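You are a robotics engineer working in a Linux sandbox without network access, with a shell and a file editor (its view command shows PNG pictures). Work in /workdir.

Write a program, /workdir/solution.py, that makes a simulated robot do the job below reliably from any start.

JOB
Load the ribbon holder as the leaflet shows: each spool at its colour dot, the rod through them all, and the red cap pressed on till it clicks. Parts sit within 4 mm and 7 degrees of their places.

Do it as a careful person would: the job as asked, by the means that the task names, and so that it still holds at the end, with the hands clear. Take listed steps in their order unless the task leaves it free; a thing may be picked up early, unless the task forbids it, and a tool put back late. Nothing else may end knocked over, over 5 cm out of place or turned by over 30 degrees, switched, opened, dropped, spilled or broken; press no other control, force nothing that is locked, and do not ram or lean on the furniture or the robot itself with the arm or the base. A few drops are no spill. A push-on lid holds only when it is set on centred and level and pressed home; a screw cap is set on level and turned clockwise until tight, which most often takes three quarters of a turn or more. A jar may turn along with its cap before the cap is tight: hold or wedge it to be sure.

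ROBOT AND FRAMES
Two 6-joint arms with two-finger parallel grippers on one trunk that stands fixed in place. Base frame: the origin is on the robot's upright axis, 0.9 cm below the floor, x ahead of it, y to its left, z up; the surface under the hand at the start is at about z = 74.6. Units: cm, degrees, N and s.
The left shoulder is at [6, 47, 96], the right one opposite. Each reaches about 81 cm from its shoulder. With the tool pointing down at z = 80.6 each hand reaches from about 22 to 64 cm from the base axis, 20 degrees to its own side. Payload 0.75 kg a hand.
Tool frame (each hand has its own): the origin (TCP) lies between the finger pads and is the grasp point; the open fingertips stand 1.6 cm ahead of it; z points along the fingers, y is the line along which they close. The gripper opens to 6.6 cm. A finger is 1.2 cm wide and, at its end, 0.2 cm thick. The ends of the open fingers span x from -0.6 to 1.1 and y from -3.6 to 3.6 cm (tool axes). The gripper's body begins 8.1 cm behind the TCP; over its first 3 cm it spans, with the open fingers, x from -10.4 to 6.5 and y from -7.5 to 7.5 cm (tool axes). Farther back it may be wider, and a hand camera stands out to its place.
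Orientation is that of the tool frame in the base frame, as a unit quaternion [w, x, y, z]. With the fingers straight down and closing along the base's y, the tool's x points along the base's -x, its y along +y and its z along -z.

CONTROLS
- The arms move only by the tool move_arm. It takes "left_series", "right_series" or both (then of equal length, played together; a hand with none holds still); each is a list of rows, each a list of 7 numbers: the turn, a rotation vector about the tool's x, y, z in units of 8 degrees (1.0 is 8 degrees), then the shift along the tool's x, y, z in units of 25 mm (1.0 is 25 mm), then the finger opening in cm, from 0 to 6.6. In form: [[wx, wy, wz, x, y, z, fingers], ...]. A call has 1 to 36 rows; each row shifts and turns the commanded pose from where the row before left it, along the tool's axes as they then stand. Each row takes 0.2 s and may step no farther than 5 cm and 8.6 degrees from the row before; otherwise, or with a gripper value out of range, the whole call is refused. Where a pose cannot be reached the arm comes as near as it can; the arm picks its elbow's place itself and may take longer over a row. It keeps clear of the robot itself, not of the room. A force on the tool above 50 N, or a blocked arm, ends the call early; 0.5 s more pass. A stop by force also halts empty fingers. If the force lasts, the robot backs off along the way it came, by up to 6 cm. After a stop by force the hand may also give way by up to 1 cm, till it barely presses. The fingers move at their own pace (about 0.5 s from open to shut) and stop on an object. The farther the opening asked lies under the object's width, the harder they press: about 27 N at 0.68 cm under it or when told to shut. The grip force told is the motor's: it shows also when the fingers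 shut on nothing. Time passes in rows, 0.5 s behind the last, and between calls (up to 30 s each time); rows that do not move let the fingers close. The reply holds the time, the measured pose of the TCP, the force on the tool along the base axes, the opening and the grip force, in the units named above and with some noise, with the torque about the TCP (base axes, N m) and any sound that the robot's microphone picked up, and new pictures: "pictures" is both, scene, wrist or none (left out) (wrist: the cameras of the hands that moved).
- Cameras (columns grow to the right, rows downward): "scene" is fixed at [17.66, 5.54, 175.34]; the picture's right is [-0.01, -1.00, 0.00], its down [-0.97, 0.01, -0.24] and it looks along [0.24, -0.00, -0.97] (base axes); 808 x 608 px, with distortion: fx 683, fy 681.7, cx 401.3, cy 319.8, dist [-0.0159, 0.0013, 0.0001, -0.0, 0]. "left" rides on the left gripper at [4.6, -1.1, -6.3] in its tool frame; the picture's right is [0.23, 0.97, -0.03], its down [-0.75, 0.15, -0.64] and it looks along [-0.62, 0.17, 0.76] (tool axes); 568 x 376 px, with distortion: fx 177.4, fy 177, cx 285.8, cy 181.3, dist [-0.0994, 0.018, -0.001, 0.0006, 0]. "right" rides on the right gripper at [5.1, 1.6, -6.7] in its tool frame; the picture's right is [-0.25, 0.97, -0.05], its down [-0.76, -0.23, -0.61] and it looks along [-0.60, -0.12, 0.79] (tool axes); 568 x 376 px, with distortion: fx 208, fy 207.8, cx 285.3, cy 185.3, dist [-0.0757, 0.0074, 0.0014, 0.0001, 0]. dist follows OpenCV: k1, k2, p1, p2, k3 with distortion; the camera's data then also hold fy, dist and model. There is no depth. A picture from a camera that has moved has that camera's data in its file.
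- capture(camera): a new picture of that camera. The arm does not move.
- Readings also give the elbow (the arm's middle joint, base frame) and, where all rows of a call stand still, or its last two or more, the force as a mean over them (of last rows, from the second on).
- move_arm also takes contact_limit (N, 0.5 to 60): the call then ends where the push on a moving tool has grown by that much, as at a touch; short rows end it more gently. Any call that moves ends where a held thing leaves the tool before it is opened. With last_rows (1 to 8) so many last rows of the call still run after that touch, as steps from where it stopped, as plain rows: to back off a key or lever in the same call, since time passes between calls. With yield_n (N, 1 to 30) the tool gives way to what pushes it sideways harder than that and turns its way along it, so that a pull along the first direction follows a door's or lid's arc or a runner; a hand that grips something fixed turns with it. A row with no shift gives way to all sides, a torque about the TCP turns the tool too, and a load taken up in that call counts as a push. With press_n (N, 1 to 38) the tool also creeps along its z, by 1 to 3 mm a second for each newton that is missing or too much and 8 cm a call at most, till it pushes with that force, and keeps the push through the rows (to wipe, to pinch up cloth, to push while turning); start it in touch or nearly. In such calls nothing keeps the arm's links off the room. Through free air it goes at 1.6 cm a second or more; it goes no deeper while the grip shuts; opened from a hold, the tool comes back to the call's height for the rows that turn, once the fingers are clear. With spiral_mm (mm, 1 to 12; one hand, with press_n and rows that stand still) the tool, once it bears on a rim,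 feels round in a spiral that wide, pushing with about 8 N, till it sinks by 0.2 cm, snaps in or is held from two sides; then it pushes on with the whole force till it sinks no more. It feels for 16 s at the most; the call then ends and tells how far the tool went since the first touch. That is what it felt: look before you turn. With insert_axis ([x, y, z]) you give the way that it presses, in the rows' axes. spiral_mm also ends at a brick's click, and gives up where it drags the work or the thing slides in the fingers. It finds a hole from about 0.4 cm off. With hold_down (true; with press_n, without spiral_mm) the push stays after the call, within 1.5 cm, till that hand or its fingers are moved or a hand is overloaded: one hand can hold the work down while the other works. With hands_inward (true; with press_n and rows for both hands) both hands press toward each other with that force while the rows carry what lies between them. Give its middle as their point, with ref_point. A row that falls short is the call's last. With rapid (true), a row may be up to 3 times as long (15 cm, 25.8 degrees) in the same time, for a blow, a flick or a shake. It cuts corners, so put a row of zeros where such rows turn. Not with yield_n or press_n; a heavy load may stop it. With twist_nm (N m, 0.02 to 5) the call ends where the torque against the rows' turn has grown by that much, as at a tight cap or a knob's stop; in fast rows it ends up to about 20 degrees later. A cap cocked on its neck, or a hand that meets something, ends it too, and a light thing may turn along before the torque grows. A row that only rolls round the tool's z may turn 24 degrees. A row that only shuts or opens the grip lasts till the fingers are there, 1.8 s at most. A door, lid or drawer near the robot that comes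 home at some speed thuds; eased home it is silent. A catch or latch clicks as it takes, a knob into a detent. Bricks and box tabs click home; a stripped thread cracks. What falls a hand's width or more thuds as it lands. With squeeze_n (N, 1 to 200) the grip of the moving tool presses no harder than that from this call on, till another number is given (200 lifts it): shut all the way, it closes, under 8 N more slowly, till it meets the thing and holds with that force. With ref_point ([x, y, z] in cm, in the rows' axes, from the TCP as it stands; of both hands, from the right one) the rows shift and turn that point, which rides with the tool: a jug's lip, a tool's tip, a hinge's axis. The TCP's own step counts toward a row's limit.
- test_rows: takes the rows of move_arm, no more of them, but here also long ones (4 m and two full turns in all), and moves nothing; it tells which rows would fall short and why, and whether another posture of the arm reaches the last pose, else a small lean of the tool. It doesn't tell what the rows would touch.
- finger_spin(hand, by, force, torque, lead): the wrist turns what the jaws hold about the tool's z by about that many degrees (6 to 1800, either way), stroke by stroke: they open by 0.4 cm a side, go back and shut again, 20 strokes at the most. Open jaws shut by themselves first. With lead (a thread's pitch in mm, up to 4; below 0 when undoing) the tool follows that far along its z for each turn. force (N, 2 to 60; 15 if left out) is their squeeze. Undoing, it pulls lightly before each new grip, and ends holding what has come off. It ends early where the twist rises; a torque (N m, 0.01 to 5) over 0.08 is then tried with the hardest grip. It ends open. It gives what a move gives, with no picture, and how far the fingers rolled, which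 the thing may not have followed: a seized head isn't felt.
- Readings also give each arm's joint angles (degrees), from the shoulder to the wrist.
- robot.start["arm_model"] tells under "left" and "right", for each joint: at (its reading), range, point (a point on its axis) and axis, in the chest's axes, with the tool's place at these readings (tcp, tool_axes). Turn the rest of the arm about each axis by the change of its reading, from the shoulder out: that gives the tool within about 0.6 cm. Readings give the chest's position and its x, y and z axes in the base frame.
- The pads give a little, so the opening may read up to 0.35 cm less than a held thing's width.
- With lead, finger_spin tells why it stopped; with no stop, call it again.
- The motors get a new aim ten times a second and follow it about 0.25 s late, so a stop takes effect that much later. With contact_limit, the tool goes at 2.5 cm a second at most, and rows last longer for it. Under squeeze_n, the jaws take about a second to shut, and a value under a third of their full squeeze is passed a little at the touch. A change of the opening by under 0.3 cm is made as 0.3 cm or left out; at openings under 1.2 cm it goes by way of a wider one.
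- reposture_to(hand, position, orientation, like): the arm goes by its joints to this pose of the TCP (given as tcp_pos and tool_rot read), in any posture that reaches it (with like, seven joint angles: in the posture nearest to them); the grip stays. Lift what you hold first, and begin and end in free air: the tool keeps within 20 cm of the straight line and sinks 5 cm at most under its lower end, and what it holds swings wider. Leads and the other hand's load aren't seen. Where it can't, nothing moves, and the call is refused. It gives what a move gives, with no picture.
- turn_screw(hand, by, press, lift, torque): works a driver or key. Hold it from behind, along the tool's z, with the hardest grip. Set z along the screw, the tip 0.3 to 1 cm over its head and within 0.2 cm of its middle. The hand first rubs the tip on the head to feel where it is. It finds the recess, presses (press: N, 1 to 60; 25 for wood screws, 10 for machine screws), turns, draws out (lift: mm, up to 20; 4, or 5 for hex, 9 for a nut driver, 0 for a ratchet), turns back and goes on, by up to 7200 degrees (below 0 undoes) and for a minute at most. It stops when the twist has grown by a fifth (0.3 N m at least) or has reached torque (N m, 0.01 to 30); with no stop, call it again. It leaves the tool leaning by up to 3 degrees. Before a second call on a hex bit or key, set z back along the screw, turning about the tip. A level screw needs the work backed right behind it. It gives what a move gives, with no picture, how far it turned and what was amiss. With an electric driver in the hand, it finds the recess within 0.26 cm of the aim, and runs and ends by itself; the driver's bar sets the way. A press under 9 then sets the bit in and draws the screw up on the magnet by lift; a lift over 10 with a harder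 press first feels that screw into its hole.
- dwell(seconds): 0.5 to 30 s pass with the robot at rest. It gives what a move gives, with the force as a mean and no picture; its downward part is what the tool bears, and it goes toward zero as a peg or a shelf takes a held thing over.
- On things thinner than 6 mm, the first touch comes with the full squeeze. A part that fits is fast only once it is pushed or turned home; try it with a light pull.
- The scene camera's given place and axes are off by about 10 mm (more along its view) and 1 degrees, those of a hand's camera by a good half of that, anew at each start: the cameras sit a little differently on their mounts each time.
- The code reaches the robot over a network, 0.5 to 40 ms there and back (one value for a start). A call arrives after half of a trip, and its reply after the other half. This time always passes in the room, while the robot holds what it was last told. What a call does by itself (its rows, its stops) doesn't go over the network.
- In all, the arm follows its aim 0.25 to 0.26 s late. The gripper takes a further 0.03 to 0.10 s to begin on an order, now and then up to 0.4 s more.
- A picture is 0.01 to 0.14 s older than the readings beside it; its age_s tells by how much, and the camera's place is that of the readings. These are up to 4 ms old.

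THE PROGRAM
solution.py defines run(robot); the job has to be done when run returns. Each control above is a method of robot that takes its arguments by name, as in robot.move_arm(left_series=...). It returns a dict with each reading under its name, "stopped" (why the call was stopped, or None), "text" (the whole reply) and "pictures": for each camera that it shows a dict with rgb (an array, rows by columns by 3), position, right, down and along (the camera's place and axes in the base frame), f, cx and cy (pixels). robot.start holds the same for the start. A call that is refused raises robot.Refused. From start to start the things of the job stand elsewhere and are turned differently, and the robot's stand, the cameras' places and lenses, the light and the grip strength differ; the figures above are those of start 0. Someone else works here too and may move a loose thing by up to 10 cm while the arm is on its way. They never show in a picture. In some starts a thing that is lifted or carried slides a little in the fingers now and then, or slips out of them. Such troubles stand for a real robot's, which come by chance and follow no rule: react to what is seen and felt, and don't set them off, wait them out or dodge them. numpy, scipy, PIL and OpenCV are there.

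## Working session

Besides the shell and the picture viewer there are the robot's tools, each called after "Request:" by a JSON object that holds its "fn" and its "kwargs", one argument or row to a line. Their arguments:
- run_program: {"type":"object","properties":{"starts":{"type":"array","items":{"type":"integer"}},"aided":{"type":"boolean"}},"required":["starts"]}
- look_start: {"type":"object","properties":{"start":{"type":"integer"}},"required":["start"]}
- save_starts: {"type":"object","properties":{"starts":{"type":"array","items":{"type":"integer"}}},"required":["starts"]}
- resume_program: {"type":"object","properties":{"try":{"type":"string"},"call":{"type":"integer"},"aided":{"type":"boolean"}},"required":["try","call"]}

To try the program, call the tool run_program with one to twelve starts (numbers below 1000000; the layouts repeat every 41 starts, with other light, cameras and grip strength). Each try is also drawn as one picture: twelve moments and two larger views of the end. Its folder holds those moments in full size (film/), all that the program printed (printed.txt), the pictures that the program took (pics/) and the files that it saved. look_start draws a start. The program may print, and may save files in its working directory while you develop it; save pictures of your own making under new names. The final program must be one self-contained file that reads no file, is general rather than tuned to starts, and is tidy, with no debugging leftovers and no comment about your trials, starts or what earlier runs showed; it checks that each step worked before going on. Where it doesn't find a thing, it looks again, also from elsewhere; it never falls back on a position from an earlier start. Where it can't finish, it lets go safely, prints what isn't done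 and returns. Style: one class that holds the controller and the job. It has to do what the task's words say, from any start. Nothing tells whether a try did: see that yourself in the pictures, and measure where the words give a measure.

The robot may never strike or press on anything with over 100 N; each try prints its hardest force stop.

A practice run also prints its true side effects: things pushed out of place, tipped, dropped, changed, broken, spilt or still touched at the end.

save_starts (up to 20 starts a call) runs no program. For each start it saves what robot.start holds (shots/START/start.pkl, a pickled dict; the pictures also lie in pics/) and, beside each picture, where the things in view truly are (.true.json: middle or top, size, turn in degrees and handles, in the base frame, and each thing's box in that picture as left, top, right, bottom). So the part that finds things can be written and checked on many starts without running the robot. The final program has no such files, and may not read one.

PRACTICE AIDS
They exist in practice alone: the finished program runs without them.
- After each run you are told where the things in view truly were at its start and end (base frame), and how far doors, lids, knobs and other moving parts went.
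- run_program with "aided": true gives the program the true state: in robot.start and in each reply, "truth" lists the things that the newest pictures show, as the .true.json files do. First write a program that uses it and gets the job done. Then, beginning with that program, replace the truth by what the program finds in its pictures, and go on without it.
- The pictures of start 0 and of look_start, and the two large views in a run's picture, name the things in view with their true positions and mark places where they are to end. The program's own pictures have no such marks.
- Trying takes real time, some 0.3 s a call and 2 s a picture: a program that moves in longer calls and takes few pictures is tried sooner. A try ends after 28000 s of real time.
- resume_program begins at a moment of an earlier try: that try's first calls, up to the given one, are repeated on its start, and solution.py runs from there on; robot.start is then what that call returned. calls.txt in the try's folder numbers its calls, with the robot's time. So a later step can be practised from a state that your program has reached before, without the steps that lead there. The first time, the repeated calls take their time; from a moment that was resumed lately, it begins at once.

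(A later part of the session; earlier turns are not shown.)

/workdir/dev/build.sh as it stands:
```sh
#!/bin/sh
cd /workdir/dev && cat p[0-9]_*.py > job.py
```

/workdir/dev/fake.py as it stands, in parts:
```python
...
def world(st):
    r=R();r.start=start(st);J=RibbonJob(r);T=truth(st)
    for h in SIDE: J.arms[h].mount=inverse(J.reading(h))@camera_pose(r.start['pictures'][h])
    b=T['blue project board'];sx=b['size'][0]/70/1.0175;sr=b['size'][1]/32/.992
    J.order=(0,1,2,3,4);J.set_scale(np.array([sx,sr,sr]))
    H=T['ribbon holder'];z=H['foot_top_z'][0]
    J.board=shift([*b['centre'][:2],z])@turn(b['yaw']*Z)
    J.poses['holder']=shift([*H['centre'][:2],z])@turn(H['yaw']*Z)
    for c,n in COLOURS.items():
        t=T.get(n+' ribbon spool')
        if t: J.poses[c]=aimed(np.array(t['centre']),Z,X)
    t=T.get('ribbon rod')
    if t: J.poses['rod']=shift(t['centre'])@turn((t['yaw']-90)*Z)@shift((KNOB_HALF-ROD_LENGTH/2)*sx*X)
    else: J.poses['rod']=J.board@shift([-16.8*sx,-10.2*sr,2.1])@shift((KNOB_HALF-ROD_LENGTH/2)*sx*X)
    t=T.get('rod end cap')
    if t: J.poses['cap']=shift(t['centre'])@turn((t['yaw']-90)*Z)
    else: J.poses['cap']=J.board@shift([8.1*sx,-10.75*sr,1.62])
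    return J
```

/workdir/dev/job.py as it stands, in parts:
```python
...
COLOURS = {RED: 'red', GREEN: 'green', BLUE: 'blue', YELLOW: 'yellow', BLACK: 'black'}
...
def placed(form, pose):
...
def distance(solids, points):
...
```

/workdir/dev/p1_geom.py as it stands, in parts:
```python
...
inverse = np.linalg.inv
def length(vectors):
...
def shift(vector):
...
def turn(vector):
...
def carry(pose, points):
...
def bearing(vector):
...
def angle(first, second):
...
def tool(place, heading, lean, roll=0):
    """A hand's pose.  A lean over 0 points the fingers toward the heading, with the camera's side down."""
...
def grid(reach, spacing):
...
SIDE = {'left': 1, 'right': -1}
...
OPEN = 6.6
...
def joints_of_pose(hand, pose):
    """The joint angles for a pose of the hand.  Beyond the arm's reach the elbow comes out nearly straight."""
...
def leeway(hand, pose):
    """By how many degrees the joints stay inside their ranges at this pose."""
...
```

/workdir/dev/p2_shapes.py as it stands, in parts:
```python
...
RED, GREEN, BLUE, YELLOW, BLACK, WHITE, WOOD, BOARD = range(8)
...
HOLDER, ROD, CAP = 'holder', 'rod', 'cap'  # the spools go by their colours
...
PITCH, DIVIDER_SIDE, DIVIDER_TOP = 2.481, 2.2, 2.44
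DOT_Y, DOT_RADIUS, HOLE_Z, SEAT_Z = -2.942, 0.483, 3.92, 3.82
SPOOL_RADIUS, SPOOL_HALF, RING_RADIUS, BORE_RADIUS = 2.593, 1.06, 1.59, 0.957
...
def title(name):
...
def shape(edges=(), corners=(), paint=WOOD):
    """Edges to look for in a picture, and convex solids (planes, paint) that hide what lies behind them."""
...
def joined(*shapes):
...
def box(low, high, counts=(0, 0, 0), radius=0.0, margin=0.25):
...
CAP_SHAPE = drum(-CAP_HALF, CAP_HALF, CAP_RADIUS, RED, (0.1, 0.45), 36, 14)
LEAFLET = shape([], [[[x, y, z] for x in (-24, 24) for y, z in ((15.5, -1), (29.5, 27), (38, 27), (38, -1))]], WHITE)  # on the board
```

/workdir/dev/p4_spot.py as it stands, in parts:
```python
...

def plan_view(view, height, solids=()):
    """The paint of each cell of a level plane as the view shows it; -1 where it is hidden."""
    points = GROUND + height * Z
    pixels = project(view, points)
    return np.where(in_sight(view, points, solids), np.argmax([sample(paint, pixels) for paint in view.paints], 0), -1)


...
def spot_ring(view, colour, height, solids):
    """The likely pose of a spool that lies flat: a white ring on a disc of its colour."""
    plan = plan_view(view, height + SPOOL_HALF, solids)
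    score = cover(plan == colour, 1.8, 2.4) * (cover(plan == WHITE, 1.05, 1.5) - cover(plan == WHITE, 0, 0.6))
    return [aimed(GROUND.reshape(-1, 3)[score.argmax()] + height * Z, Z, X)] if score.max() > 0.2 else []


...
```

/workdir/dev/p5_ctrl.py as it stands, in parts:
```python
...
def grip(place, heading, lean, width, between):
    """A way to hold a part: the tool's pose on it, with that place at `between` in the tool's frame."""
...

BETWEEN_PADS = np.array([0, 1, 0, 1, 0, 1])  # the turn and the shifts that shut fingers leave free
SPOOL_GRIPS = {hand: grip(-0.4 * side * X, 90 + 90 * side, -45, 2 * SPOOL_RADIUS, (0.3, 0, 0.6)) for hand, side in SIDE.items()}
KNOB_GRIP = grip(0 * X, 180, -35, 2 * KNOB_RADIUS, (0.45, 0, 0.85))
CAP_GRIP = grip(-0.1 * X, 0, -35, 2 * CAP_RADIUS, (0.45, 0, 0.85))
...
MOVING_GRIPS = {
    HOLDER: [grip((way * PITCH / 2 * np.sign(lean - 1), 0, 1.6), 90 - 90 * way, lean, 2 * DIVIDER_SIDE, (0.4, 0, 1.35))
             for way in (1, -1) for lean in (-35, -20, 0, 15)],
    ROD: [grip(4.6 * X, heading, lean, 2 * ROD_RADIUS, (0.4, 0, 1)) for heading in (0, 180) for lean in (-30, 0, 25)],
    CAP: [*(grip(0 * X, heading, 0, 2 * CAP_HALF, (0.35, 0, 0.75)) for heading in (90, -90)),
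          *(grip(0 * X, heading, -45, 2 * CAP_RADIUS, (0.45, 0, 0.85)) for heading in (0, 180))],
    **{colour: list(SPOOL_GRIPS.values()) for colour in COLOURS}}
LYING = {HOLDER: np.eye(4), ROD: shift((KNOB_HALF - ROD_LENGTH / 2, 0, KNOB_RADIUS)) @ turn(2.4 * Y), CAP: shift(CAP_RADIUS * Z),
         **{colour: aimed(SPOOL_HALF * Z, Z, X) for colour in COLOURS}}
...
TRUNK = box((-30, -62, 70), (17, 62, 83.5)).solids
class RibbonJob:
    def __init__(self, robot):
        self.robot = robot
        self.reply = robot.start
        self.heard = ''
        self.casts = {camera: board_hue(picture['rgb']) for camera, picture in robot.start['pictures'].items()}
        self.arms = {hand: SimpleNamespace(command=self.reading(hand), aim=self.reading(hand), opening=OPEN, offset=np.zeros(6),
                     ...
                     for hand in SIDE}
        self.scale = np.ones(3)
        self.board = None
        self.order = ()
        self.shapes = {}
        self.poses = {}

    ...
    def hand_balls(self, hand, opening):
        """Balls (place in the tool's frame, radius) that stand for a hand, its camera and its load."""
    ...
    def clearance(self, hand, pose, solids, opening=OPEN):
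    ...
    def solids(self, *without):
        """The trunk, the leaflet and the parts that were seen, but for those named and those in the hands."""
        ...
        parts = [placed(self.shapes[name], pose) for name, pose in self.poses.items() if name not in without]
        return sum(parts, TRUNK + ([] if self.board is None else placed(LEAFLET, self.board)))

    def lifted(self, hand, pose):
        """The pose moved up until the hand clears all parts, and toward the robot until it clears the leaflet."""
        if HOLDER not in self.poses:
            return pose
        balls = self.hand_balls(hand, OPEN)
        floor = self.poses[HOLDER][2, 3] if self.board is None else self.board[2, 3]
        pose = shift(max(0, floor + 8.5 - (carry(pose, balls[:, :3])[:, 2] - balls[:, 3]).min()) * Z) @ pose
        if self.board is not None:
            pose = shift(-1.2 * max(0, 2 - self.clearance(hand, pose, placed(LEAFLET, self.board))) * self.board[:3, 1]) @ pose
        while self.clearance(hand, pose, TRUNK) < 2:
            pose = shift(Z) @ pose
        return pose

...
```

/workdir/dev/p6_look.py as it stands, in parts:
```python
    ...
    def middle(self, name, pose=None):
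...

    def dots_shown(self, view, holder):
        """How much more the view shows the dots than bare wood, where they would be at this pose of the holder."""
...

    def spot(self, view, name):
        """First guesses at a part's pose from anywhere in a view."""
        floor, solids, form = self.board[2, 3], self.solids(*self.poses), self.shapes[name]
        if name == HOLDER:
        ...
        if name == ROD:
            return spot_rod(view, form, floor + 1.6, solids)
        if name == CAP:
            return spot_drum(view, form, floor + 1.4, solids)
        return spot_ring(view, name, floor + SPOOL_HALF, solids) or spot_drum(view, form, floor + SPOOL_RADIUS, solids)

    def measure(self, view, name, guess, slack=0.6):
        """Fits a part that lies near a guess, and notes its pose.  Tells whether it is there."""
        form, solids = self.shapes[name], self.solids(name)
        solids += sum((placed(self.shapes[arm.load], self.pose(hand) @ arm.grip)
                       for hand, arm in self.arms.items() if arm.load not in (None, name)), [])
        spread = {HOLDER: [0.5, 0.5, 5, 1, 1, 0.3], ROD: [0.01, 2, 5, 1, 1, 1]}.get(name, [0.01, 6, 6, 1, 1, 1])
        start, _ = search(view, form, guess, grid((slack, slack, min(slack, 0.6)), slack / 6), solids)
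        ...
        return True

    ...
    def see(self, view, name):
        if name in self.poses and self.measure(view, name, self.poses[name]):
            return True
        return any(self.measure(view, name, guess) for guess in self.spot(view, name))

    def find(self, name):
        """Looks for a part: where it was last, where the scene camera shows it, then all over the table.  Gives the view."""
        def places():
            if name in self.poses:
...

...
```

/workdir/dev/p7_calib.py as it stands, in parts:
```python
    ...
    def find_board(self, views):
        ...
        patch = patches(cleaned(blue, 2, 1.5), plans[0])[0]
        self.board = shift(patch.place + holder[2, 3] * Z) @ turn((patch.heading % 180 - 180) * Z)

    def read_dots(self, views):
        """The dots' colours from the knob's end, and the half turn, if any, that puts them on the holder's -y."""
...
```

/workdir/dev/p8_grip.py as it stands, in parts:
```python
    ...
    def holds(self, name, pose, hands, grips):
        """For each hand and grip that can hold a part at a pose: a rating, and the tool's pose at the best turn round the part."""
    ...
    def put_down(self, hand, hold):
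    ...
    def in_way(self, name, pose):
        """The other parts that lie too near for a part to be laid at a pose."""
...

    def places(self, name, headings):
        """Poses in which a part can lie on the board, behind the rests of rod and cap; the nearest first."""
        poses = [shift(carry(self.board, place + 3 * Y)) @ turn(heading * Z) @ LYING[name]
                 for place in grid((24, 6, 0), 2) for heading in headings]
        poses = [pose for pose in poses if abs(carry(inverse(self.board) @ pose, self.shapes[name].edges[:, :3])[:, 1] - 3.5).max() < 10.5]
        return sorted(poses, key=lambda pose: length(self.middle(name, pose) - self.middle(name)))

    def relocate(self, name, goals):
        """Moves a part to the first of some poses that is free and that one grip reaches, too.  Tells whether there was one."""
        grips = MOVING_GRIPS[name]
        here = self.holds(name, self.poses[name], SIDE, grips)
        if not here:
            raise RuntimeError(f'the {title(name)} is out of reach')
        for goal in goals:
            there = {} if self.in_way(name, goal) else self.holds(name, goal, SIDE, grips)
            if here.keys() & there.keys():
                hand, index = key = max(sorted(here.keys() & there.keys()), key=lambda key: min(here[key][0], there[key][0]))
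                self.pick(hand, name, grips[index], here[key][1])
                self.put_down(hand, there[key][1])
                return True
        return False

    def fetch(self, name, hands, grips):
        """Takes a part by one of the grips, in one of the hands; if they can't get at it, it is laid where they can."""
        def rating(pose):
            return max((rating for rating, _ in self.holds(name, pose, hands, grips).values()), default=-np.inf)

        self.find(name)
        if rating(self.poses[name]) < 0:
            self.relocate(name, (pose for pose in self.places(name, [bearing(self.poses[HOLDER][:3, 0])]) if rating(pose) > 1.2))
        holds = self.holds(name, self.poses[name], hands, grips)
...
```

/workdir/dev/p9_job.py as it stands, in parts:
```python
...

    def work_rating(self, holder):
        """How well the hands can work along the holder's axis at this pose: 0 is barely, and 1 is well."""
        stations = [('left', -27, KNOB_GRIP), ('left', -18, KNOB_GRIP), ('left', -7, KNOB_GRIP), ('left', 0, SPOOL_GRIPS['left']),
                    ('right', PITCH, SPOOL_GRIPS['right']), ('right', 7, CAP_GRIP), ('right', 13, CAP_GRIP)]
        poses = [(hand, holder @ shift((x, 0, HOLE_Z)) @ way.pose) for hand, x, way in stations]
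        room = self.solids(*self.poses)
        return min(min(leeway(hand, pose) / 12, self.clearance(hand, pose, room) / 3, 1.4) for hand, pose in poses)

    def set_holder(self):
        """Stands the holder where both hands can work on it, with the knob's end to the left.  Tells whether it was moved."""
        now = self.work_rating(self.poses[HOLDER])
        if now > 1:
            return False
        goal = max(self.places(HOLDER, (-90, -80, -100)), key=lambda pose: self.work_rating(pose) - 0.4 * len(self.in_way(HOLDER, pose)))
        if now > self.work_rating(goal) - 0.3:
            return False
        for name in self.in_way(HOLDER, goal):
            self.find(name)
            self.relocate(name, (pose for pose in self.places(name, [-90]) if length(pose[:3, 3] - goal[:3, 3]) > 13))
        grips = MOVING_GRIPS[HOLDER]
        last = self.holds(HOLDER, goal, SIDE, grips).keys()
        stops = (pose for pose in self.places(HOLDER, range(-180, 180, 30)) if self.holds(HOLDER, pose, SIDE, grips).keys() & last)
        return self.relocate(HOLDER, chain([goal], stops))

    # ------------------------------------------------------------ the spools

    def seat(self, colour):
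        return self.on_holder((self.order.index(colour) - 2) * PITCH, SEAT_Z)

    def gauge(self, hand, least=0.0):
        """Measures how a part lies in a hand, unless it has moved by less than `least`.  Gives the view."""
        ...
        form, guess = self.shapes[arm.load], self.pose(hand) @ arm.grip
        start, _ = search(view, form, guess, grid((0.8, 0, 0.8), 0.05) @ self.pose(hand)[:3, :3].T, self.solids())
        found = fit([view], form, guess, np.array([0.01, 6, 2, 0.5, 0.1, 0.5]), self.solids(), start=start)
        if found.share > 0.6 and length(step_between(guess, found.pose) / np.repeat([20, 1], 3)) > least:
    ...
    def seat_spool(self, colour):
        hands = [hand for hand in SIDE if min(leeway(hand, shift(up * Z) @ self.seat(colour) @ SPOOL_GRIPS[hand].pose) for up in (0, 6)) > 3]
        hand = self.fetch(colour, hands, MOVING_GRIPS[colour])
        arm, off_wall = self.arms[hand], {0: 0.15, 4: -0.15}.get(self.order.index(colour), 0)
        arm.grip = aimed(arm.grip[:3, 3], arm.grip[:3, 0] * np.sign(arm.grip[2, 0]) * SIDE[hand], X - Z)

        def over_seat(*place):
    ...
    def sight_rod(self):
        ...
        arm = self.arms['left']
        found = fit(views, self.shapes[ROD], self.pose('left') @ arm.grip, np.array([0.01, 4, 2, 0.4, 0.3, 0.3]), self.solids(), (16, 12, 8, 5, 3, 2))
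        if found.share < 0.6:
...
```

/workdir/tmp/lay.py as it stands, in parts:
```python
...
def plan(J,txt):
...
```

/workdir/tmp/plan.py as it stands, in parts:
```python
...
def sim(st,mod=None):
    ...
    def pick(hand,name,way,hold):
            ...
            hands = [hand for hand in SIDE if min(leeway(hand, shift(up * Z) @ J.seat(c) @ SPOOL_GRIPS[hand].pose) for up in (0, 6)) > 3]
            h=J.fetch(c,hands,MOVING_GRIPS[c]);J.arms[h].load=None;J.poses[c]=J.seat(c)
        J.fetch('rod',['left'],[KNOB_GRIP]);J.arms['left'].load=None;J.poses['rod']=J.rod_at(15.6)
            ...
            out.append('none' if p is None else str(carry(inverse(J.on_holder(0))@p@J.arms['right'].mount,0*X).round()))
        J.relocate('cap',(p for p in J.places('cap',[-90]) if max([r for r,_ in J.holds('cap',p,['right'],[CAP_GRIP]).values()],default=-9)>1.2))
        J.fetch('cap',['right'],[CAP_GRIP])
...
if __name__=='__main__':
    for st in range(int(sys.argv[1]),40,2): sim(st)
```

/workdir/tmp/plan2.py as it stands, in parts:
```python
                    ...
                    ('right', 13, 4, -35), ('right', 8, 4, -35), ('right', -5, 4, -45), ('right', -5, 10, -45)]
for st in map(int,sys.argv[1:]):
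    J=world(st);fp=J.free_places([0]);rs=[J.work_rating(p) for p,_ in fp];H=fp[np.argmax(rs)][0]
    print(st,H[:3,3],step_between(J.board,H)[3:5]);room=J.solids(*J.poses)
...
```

View /workdir/tmp/v.png

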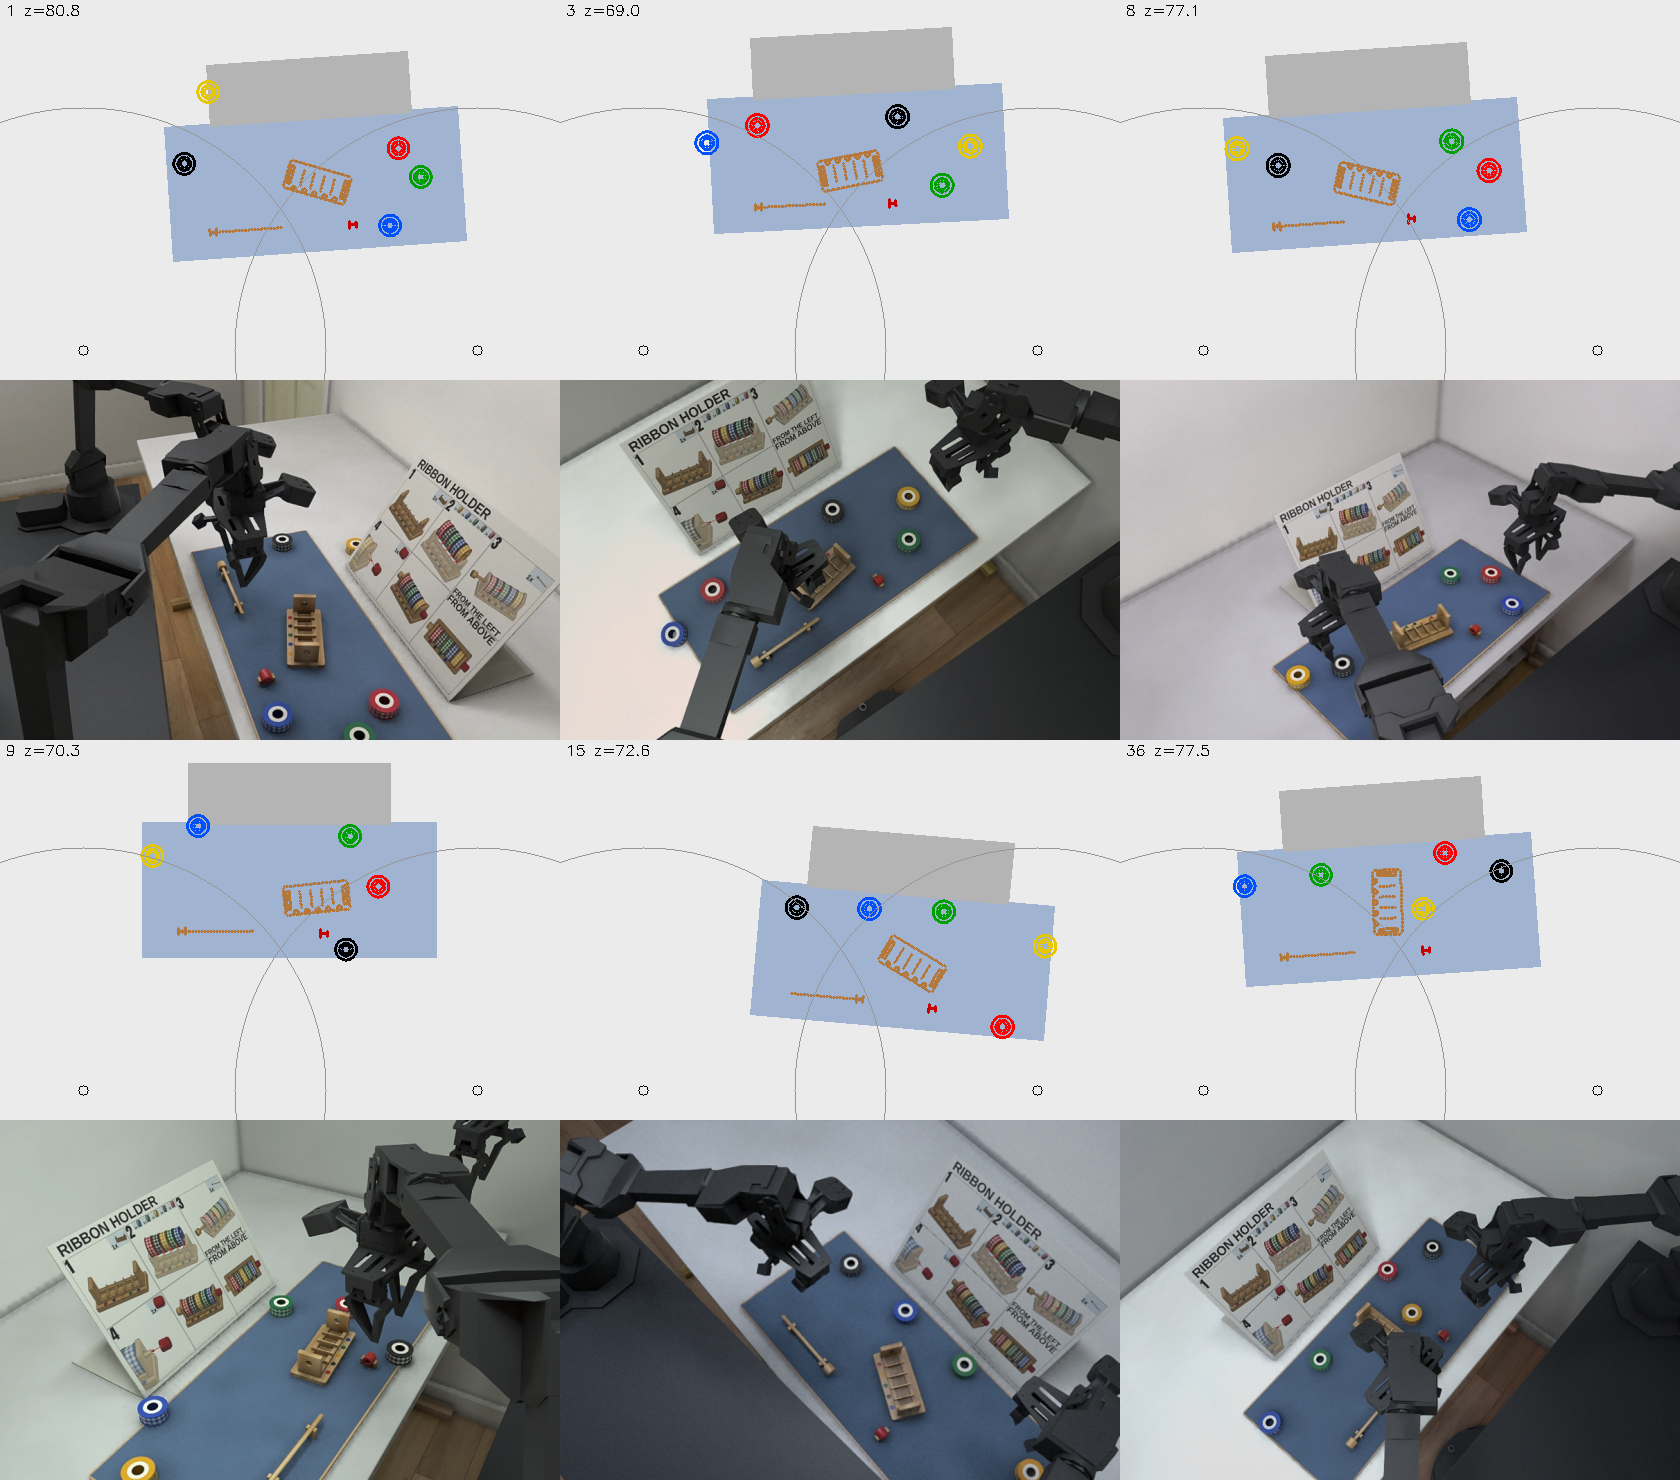

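```bash
cd /workdir && python - <<'EOF'
p='dev/p8_grip.py';s=open(p).read()
a=s.index('    def places(');b=s.index('    def fetch(')
s=s[:a]+'''    def places(self, name, headings):
        """Poses in which a part can lie on the board, clear of the rests of rod and cap; the nearest first."""
        poses = []
        for place, heading in product(grid((24, 12, 0), 1.5), headings):
            pose = shift(carry(self.board, place)) @ turn(heading * Z) @ LYING[name]
            points = carry(inverse(self.board) @ pose, self.shapes[name].edges[::5, :3])
            if abs(points[:, 1]).max() < 14 and distance(RESTS.solids, points).min() > 1:
                poses.append(pose)
        return sorted(poses, key=lambda pose: length(self.middle(name, pose) - self.middle(name)))

    def relocate(self, name, goals, worth):
        """Moves a part to the first of some poses that is free, well in reach and of good worth, or else to the best."""
        grips, best, move = MOVING_GRIPS[name], -1, None
        here = self.holds(name, self.poses[name], SIDE, grips)
        for goal in goals:
            if best >= min(best_rating(here), 1.1):
                break
            value = -1 if self.in_way(name, goal) else worth(goal)
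            there = self.holds(name, goal, SIDE, grips) if value > best else {}
            for key in sorted(here.keys() & there.keys()):
                rating = min(value, here[key][0], there[key][0])
                if rating > best:
                    best, move = rating, (*key, here[key][1], there[key][1])
        if move is None:
            raise RuntimeError(f'the {title(name)} is out of reach')
        hand, index, start, end = move
        self.pick(hand, name, grips[index], start)
        self.put_down(hand, end)

'''+s[b:]
s=s.replace('''            return max((rating for rating, _ in self.holds(name, pose, hands, grips).values()), default=-np.inf)''','''            return best_rating(self.holds(name, pose, hands, grips))''')
s=s.replace('''self.relocate(name, (pose for pose in self.places(name, [bearing(self.poses[HOLDER][:3, 0])]) if rating(pose) > 1.2))''','''self.relocate(name, self.places(name, [-90]), rating)''')
open(p,'w').write(s)

p='dev/p5_ctrl.py';s=open(p).read()
s=s.replace('''BETWEEN_PADS =''','''def best_rating(*holds):
    """The best rating that one hand and grip has in all of these tables of holds."""
    return max((min(table[key][0] for table in holds) for key in set.intersection(*map(set, holds))), default=-1)


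BETWEEN_PADS =''')
s=s.replace('''        self.board = None
''','''        self.board = None
        self.leaflet = []
''')
s=s.replace('''TRUNK + ([] if self.board is None else placed(LEAFLET, self.board)))''','''TRUNK + self.leaflet)''')
s=s.replace('''        if HOLDER not in self.poses:
            return pose
        balls = self.hand_balls(hand, OPEN)
        floor = self.poses[HOLDER][2, 3] if self.board is None else self.board[2, 3]
        pose = shift(max(0, floor + 8.5 - (carry(pose, balls[:, :3])[:, 2] - balls[:, 3]).min()) * Z) @ pose
        if self.board is not None:
            pose = shift(-1.2 * max(0, 2 - self.clearance(hand, pose, placed(LEAFLET, self.board))) * self.board[:3, 1]) @ pose
''','''        if self.board is None:
            return pose
        balls = self.hand_balls(hand, OPEN)
        pose = shift(max(0, self.board[2, 3] + 8.5 - (carry(pose, balls[:, :3])[:, 2] - balls[:, 3]).min()) * Z) @ pose
        pose = shift(-1.2 * max(0, 2 - self.clearance(hand, pose, self.leaflet)) * self.board[:3, 1]) @ pose
''')
open(p,'w').write(s)

p='dev/p2_shapes.py';s=open(p).read()
s=s[:s.index('LEAFLET =')]+'''# The room that the leaflet and the rests of rod and cap may take, in the board's frame.
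LEAFLET = shape([], [[[x, y, z] for x in (-24, 24) for y, z in ((11, -10), (29.5, 27), (38, 27), (38, -10))]], WHITE)
RESTS = joined(box((-25, -12.5, -1), (-8.5, -8, 9)), box((6.5, -13.5, -1), (9.7, -8, 9)))


'''
open(p,'w').write(s)

p='dev/p7_calib.py';s=open(p).read()
s=s.replace('''turn((patch.heading % 180 - 180) * Z)
''','''turn((patch.heading % 180 - 180) * Z)
        self.leaflet = placed(LEAFLET, self.board)
''')
open(p,'w').write(s)

p='dev/p6_look.py';s=open(p).read()
s=s.replace('''        if name in self.poses and self.measure(view, name, self.poses[name]):
            return True
        return any(self.measure(view, name, guess) for guess in self.spot(view, name))
''','''        """Notes a part's pose if it is anywhere in a view.  Where a part lies, the leaflet is not."""
        if not (name in self.poses and self.measure(view, name, self.poses[name])
                or any(self.measure(view, name, guess) for guess in self.spot(view, name))):
            return False
        for planes, _ in self.leaflet:
            gaps = planes @ self.poses[name][:, 3]
            planes[gaps.argmax(), 3] += max(0, SPOOL_RADIUS + 1.6 - gaps.max())
        return True
''')
s=s.replace("floor, solids, form = self.board[2, 3], self.solids(*self.poses), self.shapes[name]","floor, form = self.board[2, 3], self.shapes[name]")
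s=s.replace("floor + 1.6, solids)","floor + 1.6)").replace("floor + 1.4, solids)","floor + 1.4)").replace("SPOOL_HALF, solids)","SPOOL_HALF)").replace("SPOOL_RADIUS, solids)","SPOOL_RADIUS)")
s=s.replace('''        form, solids = self.shapes[name], self.solids(name)
        solids += sum((placed(self.shapes[arm.load], self.pose(hand) @ arm.grip)
                       for hand, arm in self.arms.items() if arm.load not in (None, name)), [])
''','''        form, solids = self.shapes[name], self.screens(name)
''')
s=s.replace('''    def dots_shown(''','''    def screens(self, name):
        """The other parts, which may hide this one."""
        poses = {**self.poses, **{arm.load: self.pose(hand) @ arm.grip for hand, arm in self.arms.items() if arm.load is not None}}
        return sum((placed(self.shapes[other], pose) for other, pose in poses.items() if other != name), [])

    def dots_shown(''')
open(p,'w').write(s)

p='dev/p4_spot.py';s=open(p).read()
s=s.replace(', solids=()','').replace(', solids','')
open(p,'w').write(s)

p='dev/p9_job.py';s=open(p).read()
a=s.index('    def work_rating(');b=s.index('    # ------------------------------------------------------------ the spools')
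s=s[:a]+'''    def work_rating(self, holder):
        """How well the hands can work along the holder's axis at this pose: 0 is barely, and over 1 each reaches every slot."""
        stations = [('left', -27, KNOB_GRIP), ('left', -18, KNOB_GRIP), ('left', -7, KNOB_GRIP), ('right', 7, CAP_GRIP),
                    ('right', 13, CAP_GRIP), *((hand, slot * PITCH * SIDE[hand], SPOOL_GRIPS[hand]) for slot in (0, 2) for hand in SIDE)]
        poses = [(hand, holder @ shift((x, 0, HOLE_Z)) @ way.pose) for hand, x, way in stations]
        ratings = [min(leeway(hand, pose) / 12, self.clearance(hand, pose, TRUNK + self.leaflet) / 3, 1) for hand, pose in poses]
        return min(ratings[:-2]) + min(ratings[-2:]) / 2

    def set_holder(self):
        """Moves the holder toward where both hands can work on it, with the knob's end to the left.  Tells whether it had to."""
        now, grips = self.work_rating(self.poses[HOLDER]), MOVING_GRIPS[HOLDER]
        if now > 1.15:
            return False
        goal = max(self.places(HOLDER, [-90]), key=lambda pose: self.work_rating(pose) - 0.3 * len(self.in_way(HOLDER, pose)))
        if now > self.work_rating(goal) - 0.3:
            return False
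        for name in self.in_way(HOLDER, goal):
            self.find(name)
            self.relocate(name, self.places(name, [-90]), lambda pose: length(self.middle(name, pose) - goal[:3, 3]) - 13)
        last = self.holds(HOLDER, goal, SIDE, grips)
        if best_rating(self.holds(HOLDER, self.poses[HOLDER], SIDE, grips), last) > 0.5:
            self.relocate(HOLDER, [goal], lambda pose: np.inf)
        else:
            self.relocate(HOLDER, self.places(HOLDER, range(-180, 180, 45)), lambda pose: best_rating(self.holds(HOLDER, pose, SIDE, grips), last))
        return True

'''+s[b:]
s=s.replace(".T, self.solids())",".T)").replace("0.1, 0.5]), self.solids(), start","0.1, 0.5]), start").replace("0.3, 0.3]), self.solids(),","0.3, 0.3]), self.screens(ROD),")
open(p,'w').write(s)
s=open('dev/p1_geom.py').read();open('dev/p1_geom.py','w').write(s.replace('chain, ',''))
s=open('tmp/plan.py').read()
s=s.replace("""(p for p in J.places('cap',[-90]) if max([r for r,_ in J.holds('cap',p,['right'],[CAP_GRIP]).values()],default=-9)>1.2))""","""J.places('cap',[-90]),lambda p:best_rating(J.holds('cap',p,['right'],[CAP_GRIP])))""")
open('tmp/plan.py','w').write(s)
s=open('dev/fake.py').read()
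s=s.replace("    return J","""    J.leaflet=placed(LEAFLET,J.board)
    for n in J.poses:
        pl=J.leaflet[0][0];g=pl@J.poses[n][:,3];pl[g.argmax(),3]+=max(0,4.2-g.max())
    return J""")
open('dev/fake.py','w').write(s)
EOF
sh dev/build.sh
export OMP_NUM_THREADS=1; (python tmp/plan.py 0 > tmp/o0.txt 2>&1 & python tmp/plan.py 1 > tmp/o1.txt 2>&1; wait); sort -n tmp/o0.txt tmp/o1.txt | sed 's/\[ *-\?[0-9]*\. [^]]*\]//g' | cut -c1-210
python - <<'EOF'
import sys;sys.path.insert(0,'dev')
from fake import *
J=world(15);print(J.poses[0][:3,3])
for h in range(-180,180,20):
    p=tool(J.poses[0][:3,3]+.4*Z,h,45)@shift((-.3,0,-.6));print(h,joints_of_pose('right',p).round(),round(J.clearance('right',p,J.solids(0)),1))
EOF
```

```text
0 1s r:h(8,2.6) >(11) [H 1.5 -90] r:2(30,3.8) l:1(29,7.2) r:3(17,1.6) l:0(22,4.7) r:4(20,13.8) l:r(18,3.7)   r:c(30,2.3) >(27) r:c(13,1.0)
1 1s r:h(30,4.5) >(27) [H 1.5 -90] r:2(32,3.3) r:1(31,3.8) l:3(9,1.7) r:0(33,4.5) l:4(31,8.9) l:r(16,5.1)   r:c(40,3.6) >(37) r:c(23,5.9)
2 1s l:h(8,3.1) >(11) [H 1.3 -90] l:2(25,2.9) l:1(25,5.7) r:3(32,7.0) r:0(31,3.1) r:4(22,6.5) l:r(27,4.5)   r:c(24,2.9) >(25) r:c(20,1.5)
3 5s FAIL the holder is out of reach
4 1s r:h(24,4.7) >(24) [H 1.5 -90] l:2(21,2.9) l:1(27,2.8) r:3(14,3.5) r:4(27,3.2) l:r(32,1.9) >(23) l:r(14,3.9)   r:c(31,2.9) >(29) r:c(12,0.8)
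5 1s r:h(14,2.5) >(9) [H 1.3 -90] l:2(19,7.1) r:1(16,10.7) r:3(22,4.4) l:0(9,2.5) r:4(6,9.9) l:r(18,3.0)   r:c(27,3.6) >(24) r:c(14,3.4)
6 1s r:h(19,2.8) >(19) [H 1.5 -90] l:2(32,6.9) r:1(32,3.4) l:3(30,6.4) r:0(29,4.5) r:4(33,3.5) l:r(20,6.5)   r:c(38,3.8) >(41) r:c(25,7.4)
7 1s r:h(13,2.8) >(10) [H 1.5 -90] r:2(28,2.3) r:1(25,1.7) r:3(31,5.8) l:0(31,1.6) l:4(30,4.8) l:r(20,4.1) >(37) l:r(22,2.4)   r:c(34,3.2) >(37) r:c(19,3.1)
8 1s l:h(10,3.4) >(12) [H 1.5 -90] r:2(31,2.5) r:1(13,1.0) l:3(29,4.9) r:0(30,5.0) l:4(31,6.1) l:r(24,5.7)   l:c(14,2.7) >(7) r:c(17,0.6)
9 7s r:h(7,2.2) >(1) [H 0.2 -90] l:2(2,1.5) FAIL the green spool is out of reach
10 3s r:3(12,1.7) >(9) r:h(21,2.5) >(16) [H 1.5 -90] r:2(1,5.2) r:1(8,5.1) r:3(15,1.3) r:0(26,6.2) l:4(14,1.0) r:r(21,1.8) >(23) l:r(3,0.1)   r:c(36,9.4) >(35) r:c(20,4.6)
11 1s r:h(25,2.8) >(19) [H 1.5 -90] l:2(24,5.4) r:1(6,3.8) l:3(9,1.6) r:0(12,2.2) r:4(24,2.7) l:r(15,2.7)   r:c(28,2.9) >(28) r:c(12,3.4)
12 1s l:h(24,2.9) >(17) [H 1.5 -90] l:2(23,4.0) r:1(26,3.0) l:3(28,6.1) r:0(18,3.0) r:4(28,6.6) l:r(17,1.4)   l:c(14,3.8) >(8) r:c(9,2.4)
13 0s [H 1.5 -84] r:2(18,0.4) l:1(20,1.1) r:3(30,2.7) r:0(30,4.1) l:4(33,5.0) l:r(13,1.8)   r:c(33,6.0) >(30) r:c(16,3.3)
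14 1s r:h(23,3.9) >(12) [H 1.5 -90] r:2(25,3.8) r:1(30,5.3) r:3(21,2.5) l:0(13,1.0) l:4(25,5.0) l:r(24,0.6) >(33) l:r(27,2.3)   r:c(34,2.6) >(36) r:c(23,7.8)
15 1s r:h(28,3.3) >(22) [H 1.5 -90] r:2(17,0.7) r:1(26,1.5) r:3(17,8.3) FAIL the red spool is out of reach
16 1s r:h(18,3.9) >(17) [H 1.5 -90] r:2(31,6.5) l:1(16,1.1) l:3(30,5.8) r:0(28,5.1) r:4(23,2.7) l:r(19,4.5) >(32) l:r(16,3.9)   r:c(31,5.4) >(32) r:c(11,2.5)
17 4s l:h(7,2.6) >(15) [H 1.0 -90] l:2(13,3.4) r:1(22,2.9) l:3(26,2.5) r:0(8,3.5) >(9) l:0(7,1.9) r:4(15,15.3) r:r(15,1.9) >(7) l:r(16,0.8)   r:c(25,11.9) >(23) r:c(20,14.0)
18 1s r:h(29,3.0) >(12) [H 1.5 -90] r:2(35,1.8) r:1(27,7.1) l:3(12,1.1) l:0(28,4.3) r:4(16,1.7) l:r(19,3.4)   r:c(35,3.8) >(38) r:c(28,9.5)
19 1s r:h(13,3.4) >(12) [H 1.5 -90] r:2(30,3.2) r:1(9,0.9) r:3(29,6.4) l:0(19,4.7) r:4(13,7.1) l:r(18,1.0) >(7) l:r(22,1.7)   r:c(30,4.8) >(33) r:c(16,5.8)
20 2s r:h(12,3.3) >(10) r:h(11,5.1) >(11) [H 1.5 -90] r:2(27,5.6) r:1(32,3.8) l:3(23,2.1) r:0(35,3.2) l:4(30,5.1) l:r(18,1.4)   r:c(29,5.5) >(31) r:c(13,2.1)
21 1s l:h(13,1.7) >(14) [H 1.5 -90] r:2(27,3.4) l:1(31,8.3) r:3(28,1.8) r:0(28,3.1) l:4(17,0.5) l:r(19,5.0)   r:c(32,3.8) >(36) r:c(10,2.4)
22 1s r:h(15,4.6) >(11) [H 1.5 -90] l:2(25,6.1) r:1(16,1.4) l:3(16,3.8) r:0(22,12.1) r:4(27,4.1) l:r(21,3.1)   r:c(26,3.1) >(26) r:c(14,2.9)
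23 1s r:h(9,3.3) >(15) [H 1.5 -90] l:2(18,0.9) l:1(24,4.7) r:3(28,5.1) r:0(21,4.5) r:4(27,8.2) l:r(16,1.7) >(20) l:r(23,3.4)   r:c(29,2.4) >(27) r:c(15,1.5)
24 1s l:h(21,4.2) >(18) [H 1.5 -90] r:2(20,0.5) r:1(9,0.9) r:3(22,6.1) l:0(22,2.3) l:4(15,6.3) l:r(22,1.0)   r:c(19,1.3) >(24) r:c(7,1.7)
25 1s r:h(6,4.6) >(5) r:h(17,4.1) >(15) [H 1.5 -90] l:2(15,2.3) r:1(21,3.6) l:3(25,6.1) r:0(30,3.8) r:4(21,3.7) l:r(13,3.5)   r:c(33,2.5) >(30) r:c(20,8.2)
26 1s r:h(22,4.0) >(17) [H 1.5 -90] r:2(23,3.3) l:1(25,5.6) r:3(18,2.9) r:0(14,14.4) l:4(9,1.5) l:r(20,0.9) >(25) l:r(14,2.8)   r:c(29,2.5) >(21) r:c(14,2.0)
27 0s [H 1.5 -91] r:2(19,1.7) l:1(32,6.6) r:3(27,1.9) r:0(27,4.8) l:4(25,3.9) l:r(31,8.2)   l:c(21,7.6) >(26) r:c(13,2.3)
28 1s r:h(22,3.8) >(26) [H 1.5 -90] r:2(16,2.2) l:1(28,5.8) l:3(17,2.9) r:0(31,4.4) r:4(11,5.8) l:r(29,1.7) >(32) l:r(19,3.5)   r:c(30,3.4) >(35) r:c(14,2.6)
29 1s l:h(19,3.7) >(17) [H 1.5 -90] l:2(31,6.5) r:1(30,2.8) r:3(25,6.8) r:0(14,1.7) l:4(20,2.2) l:r(10,1.4)   l:c(7,3.7) >(13) r:c(12,0.8)
30 1s l:h(13,3.1) >(11) [H 1.5 -90] r:2(25,2.5) r:1(29,6.3) l:3(25,4.5) r:0(17,1.5) l:4(20,2.2) l:r(18,6.5)   r:c(29,3.9) >(26) r:c(12,2.0)
31 2s l:h(17,2.2) >(11) r:h(12,2.1) >(16) [H 1.5 -90] r:2(18,1.8) l:1(33,3.5) l:3(25,2.1) r:0(32,5.9) r:4(33,5.2) l:r(30,4.8)   r:c(28,4.3) >(32) r:c(20,1.8)
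32 1s l:h(7,2.7) >(7) r:h(8,4.0) >(10) [H 1.5 -90] r:2(24,2.0) r:1(24,6.6) l:3(24,5.4) r:0(15,3.1) l:4(16,4.2) l:r(17,3.6)   r:c(24,2.4) >(21) r:c(10,0.9)
33 1s r:h(21,3.5) >(20) [H 1.5 -90] l:2(24,5.6) r:1(24,1.2) l:3(13,1.6) r:0(14,5.1) r:4(8,6.0) l:r(15,3.4)   r:c(29,3.2) >(29) r:c(16,2.5)
34 1s r:h(18,3.5) >(14) r:h(24,3.7) >(9) [H 1.5 -90] l:2(26,8.0) r:1(31,3.4) r:3(26,4.6) l:0(10,2.1) r:4(25,4.6) l:r(28,3.7)   r:c(37,4.0) >(36) r:c(21,8.6)
35 1s r:h(18,2.2) >(19) [H 1.5 -90] r:2(23,1.2) r:1(27,4.2) l:3(26,3.6) r:0(31,2.7) l:4(18,2.5) l:r(29,2.9) >(31) l:r(19,6.0)   r:c(31,3.7) >(30) r:c(8,0.8)
36 2s r:3(20,2.8) >(24) l:h(13,4.6) >(13) r:h(7,2.7) >(15) [H 1.5 -90] l:2(30,5.8) l:1(23,3.4) r:3(24,3.0) r:0(13,1.6) r:4(24,6.2) l:r(24,3.7)   r:c(29,2.4) >(30) r:c(19,2.3)
37 1s l:h(2,3.3) >(5) [H 1.5 -90] l:2(24,2.5) r:1(20,2.7) l:3(22,3.2) r:0(12,1.7) r:4(23,5.4) l:r(21,1.9)   r:c(21,3.9) >(24) r:c(9,1.4)
38 1s r:h(20,3.1) >(12) [H 1.5 -90] r:2(11,5.8) l:1(9,1.2) r:3(22,5.3) l:0(23,5.2) r:4(7,7.4) l:r(17,2.8)   r:c(27,3.3) >(25) r:c(11,1.3)
39 1s l:h(13,4.6) >(9) [H 1.4 -90] r:2(22,3.9) l:1(22,7.0) l:3(13,2.3) r:0(14,6.4) r:4(12,2.8) l:r(18,3.2)   r:c(25,2.9) >(24) r:c(14,5.0)
[ 21.1 -38.6  73.6]
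-180 [  16.   34.  129.   13.   62. -175.] 3.2
-160 [  25.   35.  127.    4.   63. -178.] 2.1
-140 [ 34.  35. 127.  -5.  63. 178.] 1.1
-120 [ 43.  34. 129. -14.  61. 174.] -0.5
-100 [ 52.  33. 133. -23.  58. 172.] -2.2
-80 [ 61.  32. 139. -34.  53. 172.] -5.1
-60 [ 69.  31. 146. -48.  47. 176.] -5.3
-40 [  77.   31.  154.  -68.   43. -174.] -5.3
-20 [  83.   34.  162.  -93.   44. -157.] -5.3
0 [  85.   43.  170. -122.   56. -139.] -6.3
20 [  65.   63.  176. -150.   93. -143.] -6.3
40 [-11.  61. 175. 147.  88. 140.] -5.3
60 [-27.  42. 169. 119.  54. 140.] -5.3
80 [-24.  33. 161.  91.  43. 159.] -5.1
100 [-18.  31. 153.  66.  43. 175.] -2.2
120 [ -10.   31.  145.   47.   48. -176.] -0.5
140 [  -2.   32.  138.   33.   53. -172.] 1.1
160 [   7.   33.  133.   22.   58. -172.] 2.1
```

```bash
cd /workdir && python - <<'EOF'
p='dev/p5_ctrl.py';s=open(p).read()
s=s.replace('''    **{colour: list(SPOOL_GRIPS.values()) for colour in COLOURS}}''','''    **dict.fromkeys(COLOURS, [grip(0.4 * way * X, 90 - 90 * way, lean, 2 * SPOOL_RADIUS, (0.3, 0, 0.6))
                              for way in (1, -1) for lean in (-45, -85, -120)])}''')
open(p,'w').write(s)
p='dev/p8_grip.py';s=open(p).read()
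s=s.replace("max() < 14 and","max() < 15 and")
open(p,'w').write(s)
p='dev/p9_job.py';s=open(p).read()
s=s.replace('''            self.relocate(HOLDER, self.places(HOLDER, range(-180, 180, 45)), lambda pose: best_rating(self.holds(HOLDER, pose, SIDE, grips), last))
''','''            self.relocate(HOLDER, self.places(HOLDER, range(-180, 180, 30))[:1500],
                          lambda pose: max(best_rating(self.holds(HOLDER, pose, SIDE, grips), last), -angle(pose[:3, 0], -Y) / 200))
''')
s=s.replace('''        hands = [hand for hand in SIDE if min(leeway(hand, shift(up * Z) @ self.seat(colour) @ SPOOL_GRIPS[hand].pose) for up in (0, 6)) > 3]
        hand = self.fetch(colour, hands, MOVING_GRIPS[colour])
''','''        rolls = self.seat_rolls(colour)
        hand = self.fetch(colour, rolls, list(SPOOL_GRIPS.values()))
''').replace("SIDE[hand], X - Z)\n","SIDE[hand], X - Z) @ turn(-rolls[hand] * X)\n")
s=s.replace('''    def gauge(''','''    def seat_rolls(self, colour):
        """The hands that reach a spool's seat, each with the least turn round the holder's axis that it needs."""
        return {hand: roll for hand, roll in product(SIDE, (16, 8, 0))
                if leeway(hand, self.seat(colour) @ turn(roll * X) @ SPOOL_GRIPS[hand].pose) > 2}

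    def gauge(''')
open(p,'w').write(s)
s=open('tmp/plan.py').read()
import re
s=re.sub(r"hands = \[hand.*\n","hands=J.seat_rolls(c)\n",s).replace("MOVING_GRIPS[c]","list(SPOOL_GRIPS.values())")
s=s.replace("for st in range(int(sys.argv[1]),40,2): sim(st)","""for st in map(int,sys.argv[1:]):
        sim(st);sim(st,lambda J:setattr(J,'order',(4,3,2,1,0)));sim(st,lambda J:setattr(J,'order',(1,0,4,3,2)))""")
open('tmp/plan.py','w').write(s)
EOF
sh dev/build.sh
export OMP_NUM_THREADS=1; (python tmp/plan.py 3 15 17 > tmp/o0.txt 2>&1 & python tmp/plan.py 9 10 5 > tmp/o1.txt 2>&1; wait); sort -n tmp/o0.txt tmp/o1.txt | sed 's/\[ *-\?[0-9]*\. [^]]*\]//g' | cut -c1-250
```

```text
3 9s l:h(2,2.6) >(6) r:h(2,2.1) >(3) [H 0.6 -90] l:2(19,3.5) r:1(22,3.1) r:3(19,7.8) l:0(11,3.4) r:4(5,3.2) l:r(17,3.4)   r:c(22,2.9) >(17) r:c(16,1.2)
3 9s l:h(2,2.6) >(6) r:h(2,2.1) >(3) [H 0.6 -90] l:2(19,3.5) r:1(22,3.1) r:3(19,7.8) l:0(11,3.4) r:4(5,3.2) l:r(17,3.4)   r:c(22,2.9) >(17) r:c(16,1.2)
3 9s l:h(2,2.6) >(6) r:h(2,2.1) >(3) [H 0.6 -90] l:2(19,3.5) r:1(22,3.1) r:3(19,7.8) l:0(11,3.4) r:4(5,3.2) l:r(17,3.4)   r:c(22,2.9) >(17) r:c(16,1.2)
5 1s r:h(14,2.5) >(9) [H 1.3 -90] l:2(19,7.1) r:1(16,10.7) r:3(22,4.4) l:0(9,2.5) r:4(6,9.9) l:r(18,3.0)   r:c(27,3.6) >(24) r:c(14,3.4)
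5 1s r:h(14,2.5) >(9) [H 1.3 -90] l:2(19,7.1) r:1(16,10.7) r:3(22,4.4) l:0(9,2.5) r:4(6,9.9) l:r(18,3.0)   r:c(27,3.6) >(24) r:c(14,3.4)
5 1s r:h(14,2.5) >(9) [H 1.3 -90] l:2(19,7.1) r:1(16,10.7) r:3(22,4.4) l:0(9,2.5) r:4(6,9.9) l:r(18,3.0)   r:c(27,3.6) >(24) r:c(14,3.4)
9 1s r:h(7,2.2) >(1) [H 0.2 -90] l:2(2,1.5) r:1(4,3.1) l:3(15,7.2) r:0(18,8.6) r:4(25,1.9) l:r(24,3.0)   r:c(19,3.0) >(22) r:c(20,3.6)
9 1s r:h(7,2.2) >(1) [H 0.2 -90] l:2(2,1.5) r:1(4,3.1) l:3(15,7.2) r:0(18,8.6) r:4(25,1.9) l:r(24,3.0)   r:c(19,3.0) >(22) r:c(20,3.6)
9 1s r:h(7,2.2) >(1) [H 0.2 -90] l:2(2,1.5) r:1(4,3.1) l:3(15,7.2) r:0(18,8.6) r:4(25,1.9) l:r(24,3.0)   r:c(19,3.0) >(22) r:c(20,3.6)
10 3s r:3(12,1.7) >(13) r:h(21,2.5) >(16) [H 1.5 -90] r:2(1,5.2) r:1(8,5.1) r:3(6,0.7) r:0(26,6.2) l:4(14,1.0) r:r(21,1.8) >(23) l:r(3,0.1)   r:c(36,9.4) >(35) r:c(20,4.6)
10 3s r:3(12,1.7) >(13) r:h(21,2.5) >(16) [H 1.5 -90] r:2(1,5.2) r:1(8,5.1) r:3(6,0.7) r:0(26,6.2) l:4(14,1.0) r:r(21,1.8) >(23) l:r(3,0.1)   r:c(36,9.4) >(35) r:c(20,4.6)
10 3s r:3(12,1.7) >(13) r:h(21,2.5) >(16) [H 1.5 -90] r:2(1,5.2) r:1(8,5.1) r:3(6,0.7) r:0(26,6.2) l:4(14,1.0) r:r(21,1.8) >(23) l:r(3,0.1)   r:c(36,9.4) >(35) r:c(20,4.6)
15 3s r:h(28,3.3) >(22) [H 1.5 -90] r:2(17,0.7) r:1(26,1.5) r:3(17,8.3) r:0(31,1.7) >(32) r:0(7,5.4) l:4(19,2.7) l:r(19,1.0) >(13) l:r(18,1.3)   r:c(34,2.9) >(27) r:c(14,1.2)
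15 3s r:h(28,3.3) >(22) [H 1.5 -90] r:2(17,0.7) r:1(26,1.5) r:3(17,8.3) r:0(31,1.7) >(32) r:0(7,5.4) l:4(19,2.7) l:r(19,1.0) >(13) l:r(18,1.3)   r:c(34,2.9) >(27) r:c(14,1.2)
15 3s r:h(28,3.3) >(22) [H 1.5 -90] r:2(17,0.7) r:1(26,1.5) r:3(17,8.3) r:0(31,1.7) >(32) r:0(7,5.4) l:4(19,2.7) l:r(19,1.0) >(13) l:r(18,1.3)   r:c(34,2.9) >(27) r:c(14,1.2)
17 1s l:h(7,2.6) >(15) [H 1.0 -90] l:2(13,3.4) r:1(22,2.9) l:3(26,2.5) r:0(8,3.5) r:4(15,15.3) r:r(15,1.9) >(7) l:r(16,0.8)   r:c(25,11.9) >(23) r:c(20,14.0)
17 1s l:h(7,2.6) >(15) [H 1.0 -90] l:2(13,3.4) r:1(22,2.9) l:3(26,2.5) r:0(8,3.5) r:4(15,15.3) r:r(15,1.9) >(7) l:r(16,0.8)   r:c(25,11.9) >(23) r:c(20,14.0)
17 1s l:h(7,2.6) >(15) [H 1.0 -90] l:2(13,3.4) r:1(22,2.9) l:3(26,2.5) r:0(8,3.5) r:4(15,15.3) r:r(15,1.9) >(7) l:r(16,0.8)   r:c(25,11.9) >(23) r:c(20,14.0)
```

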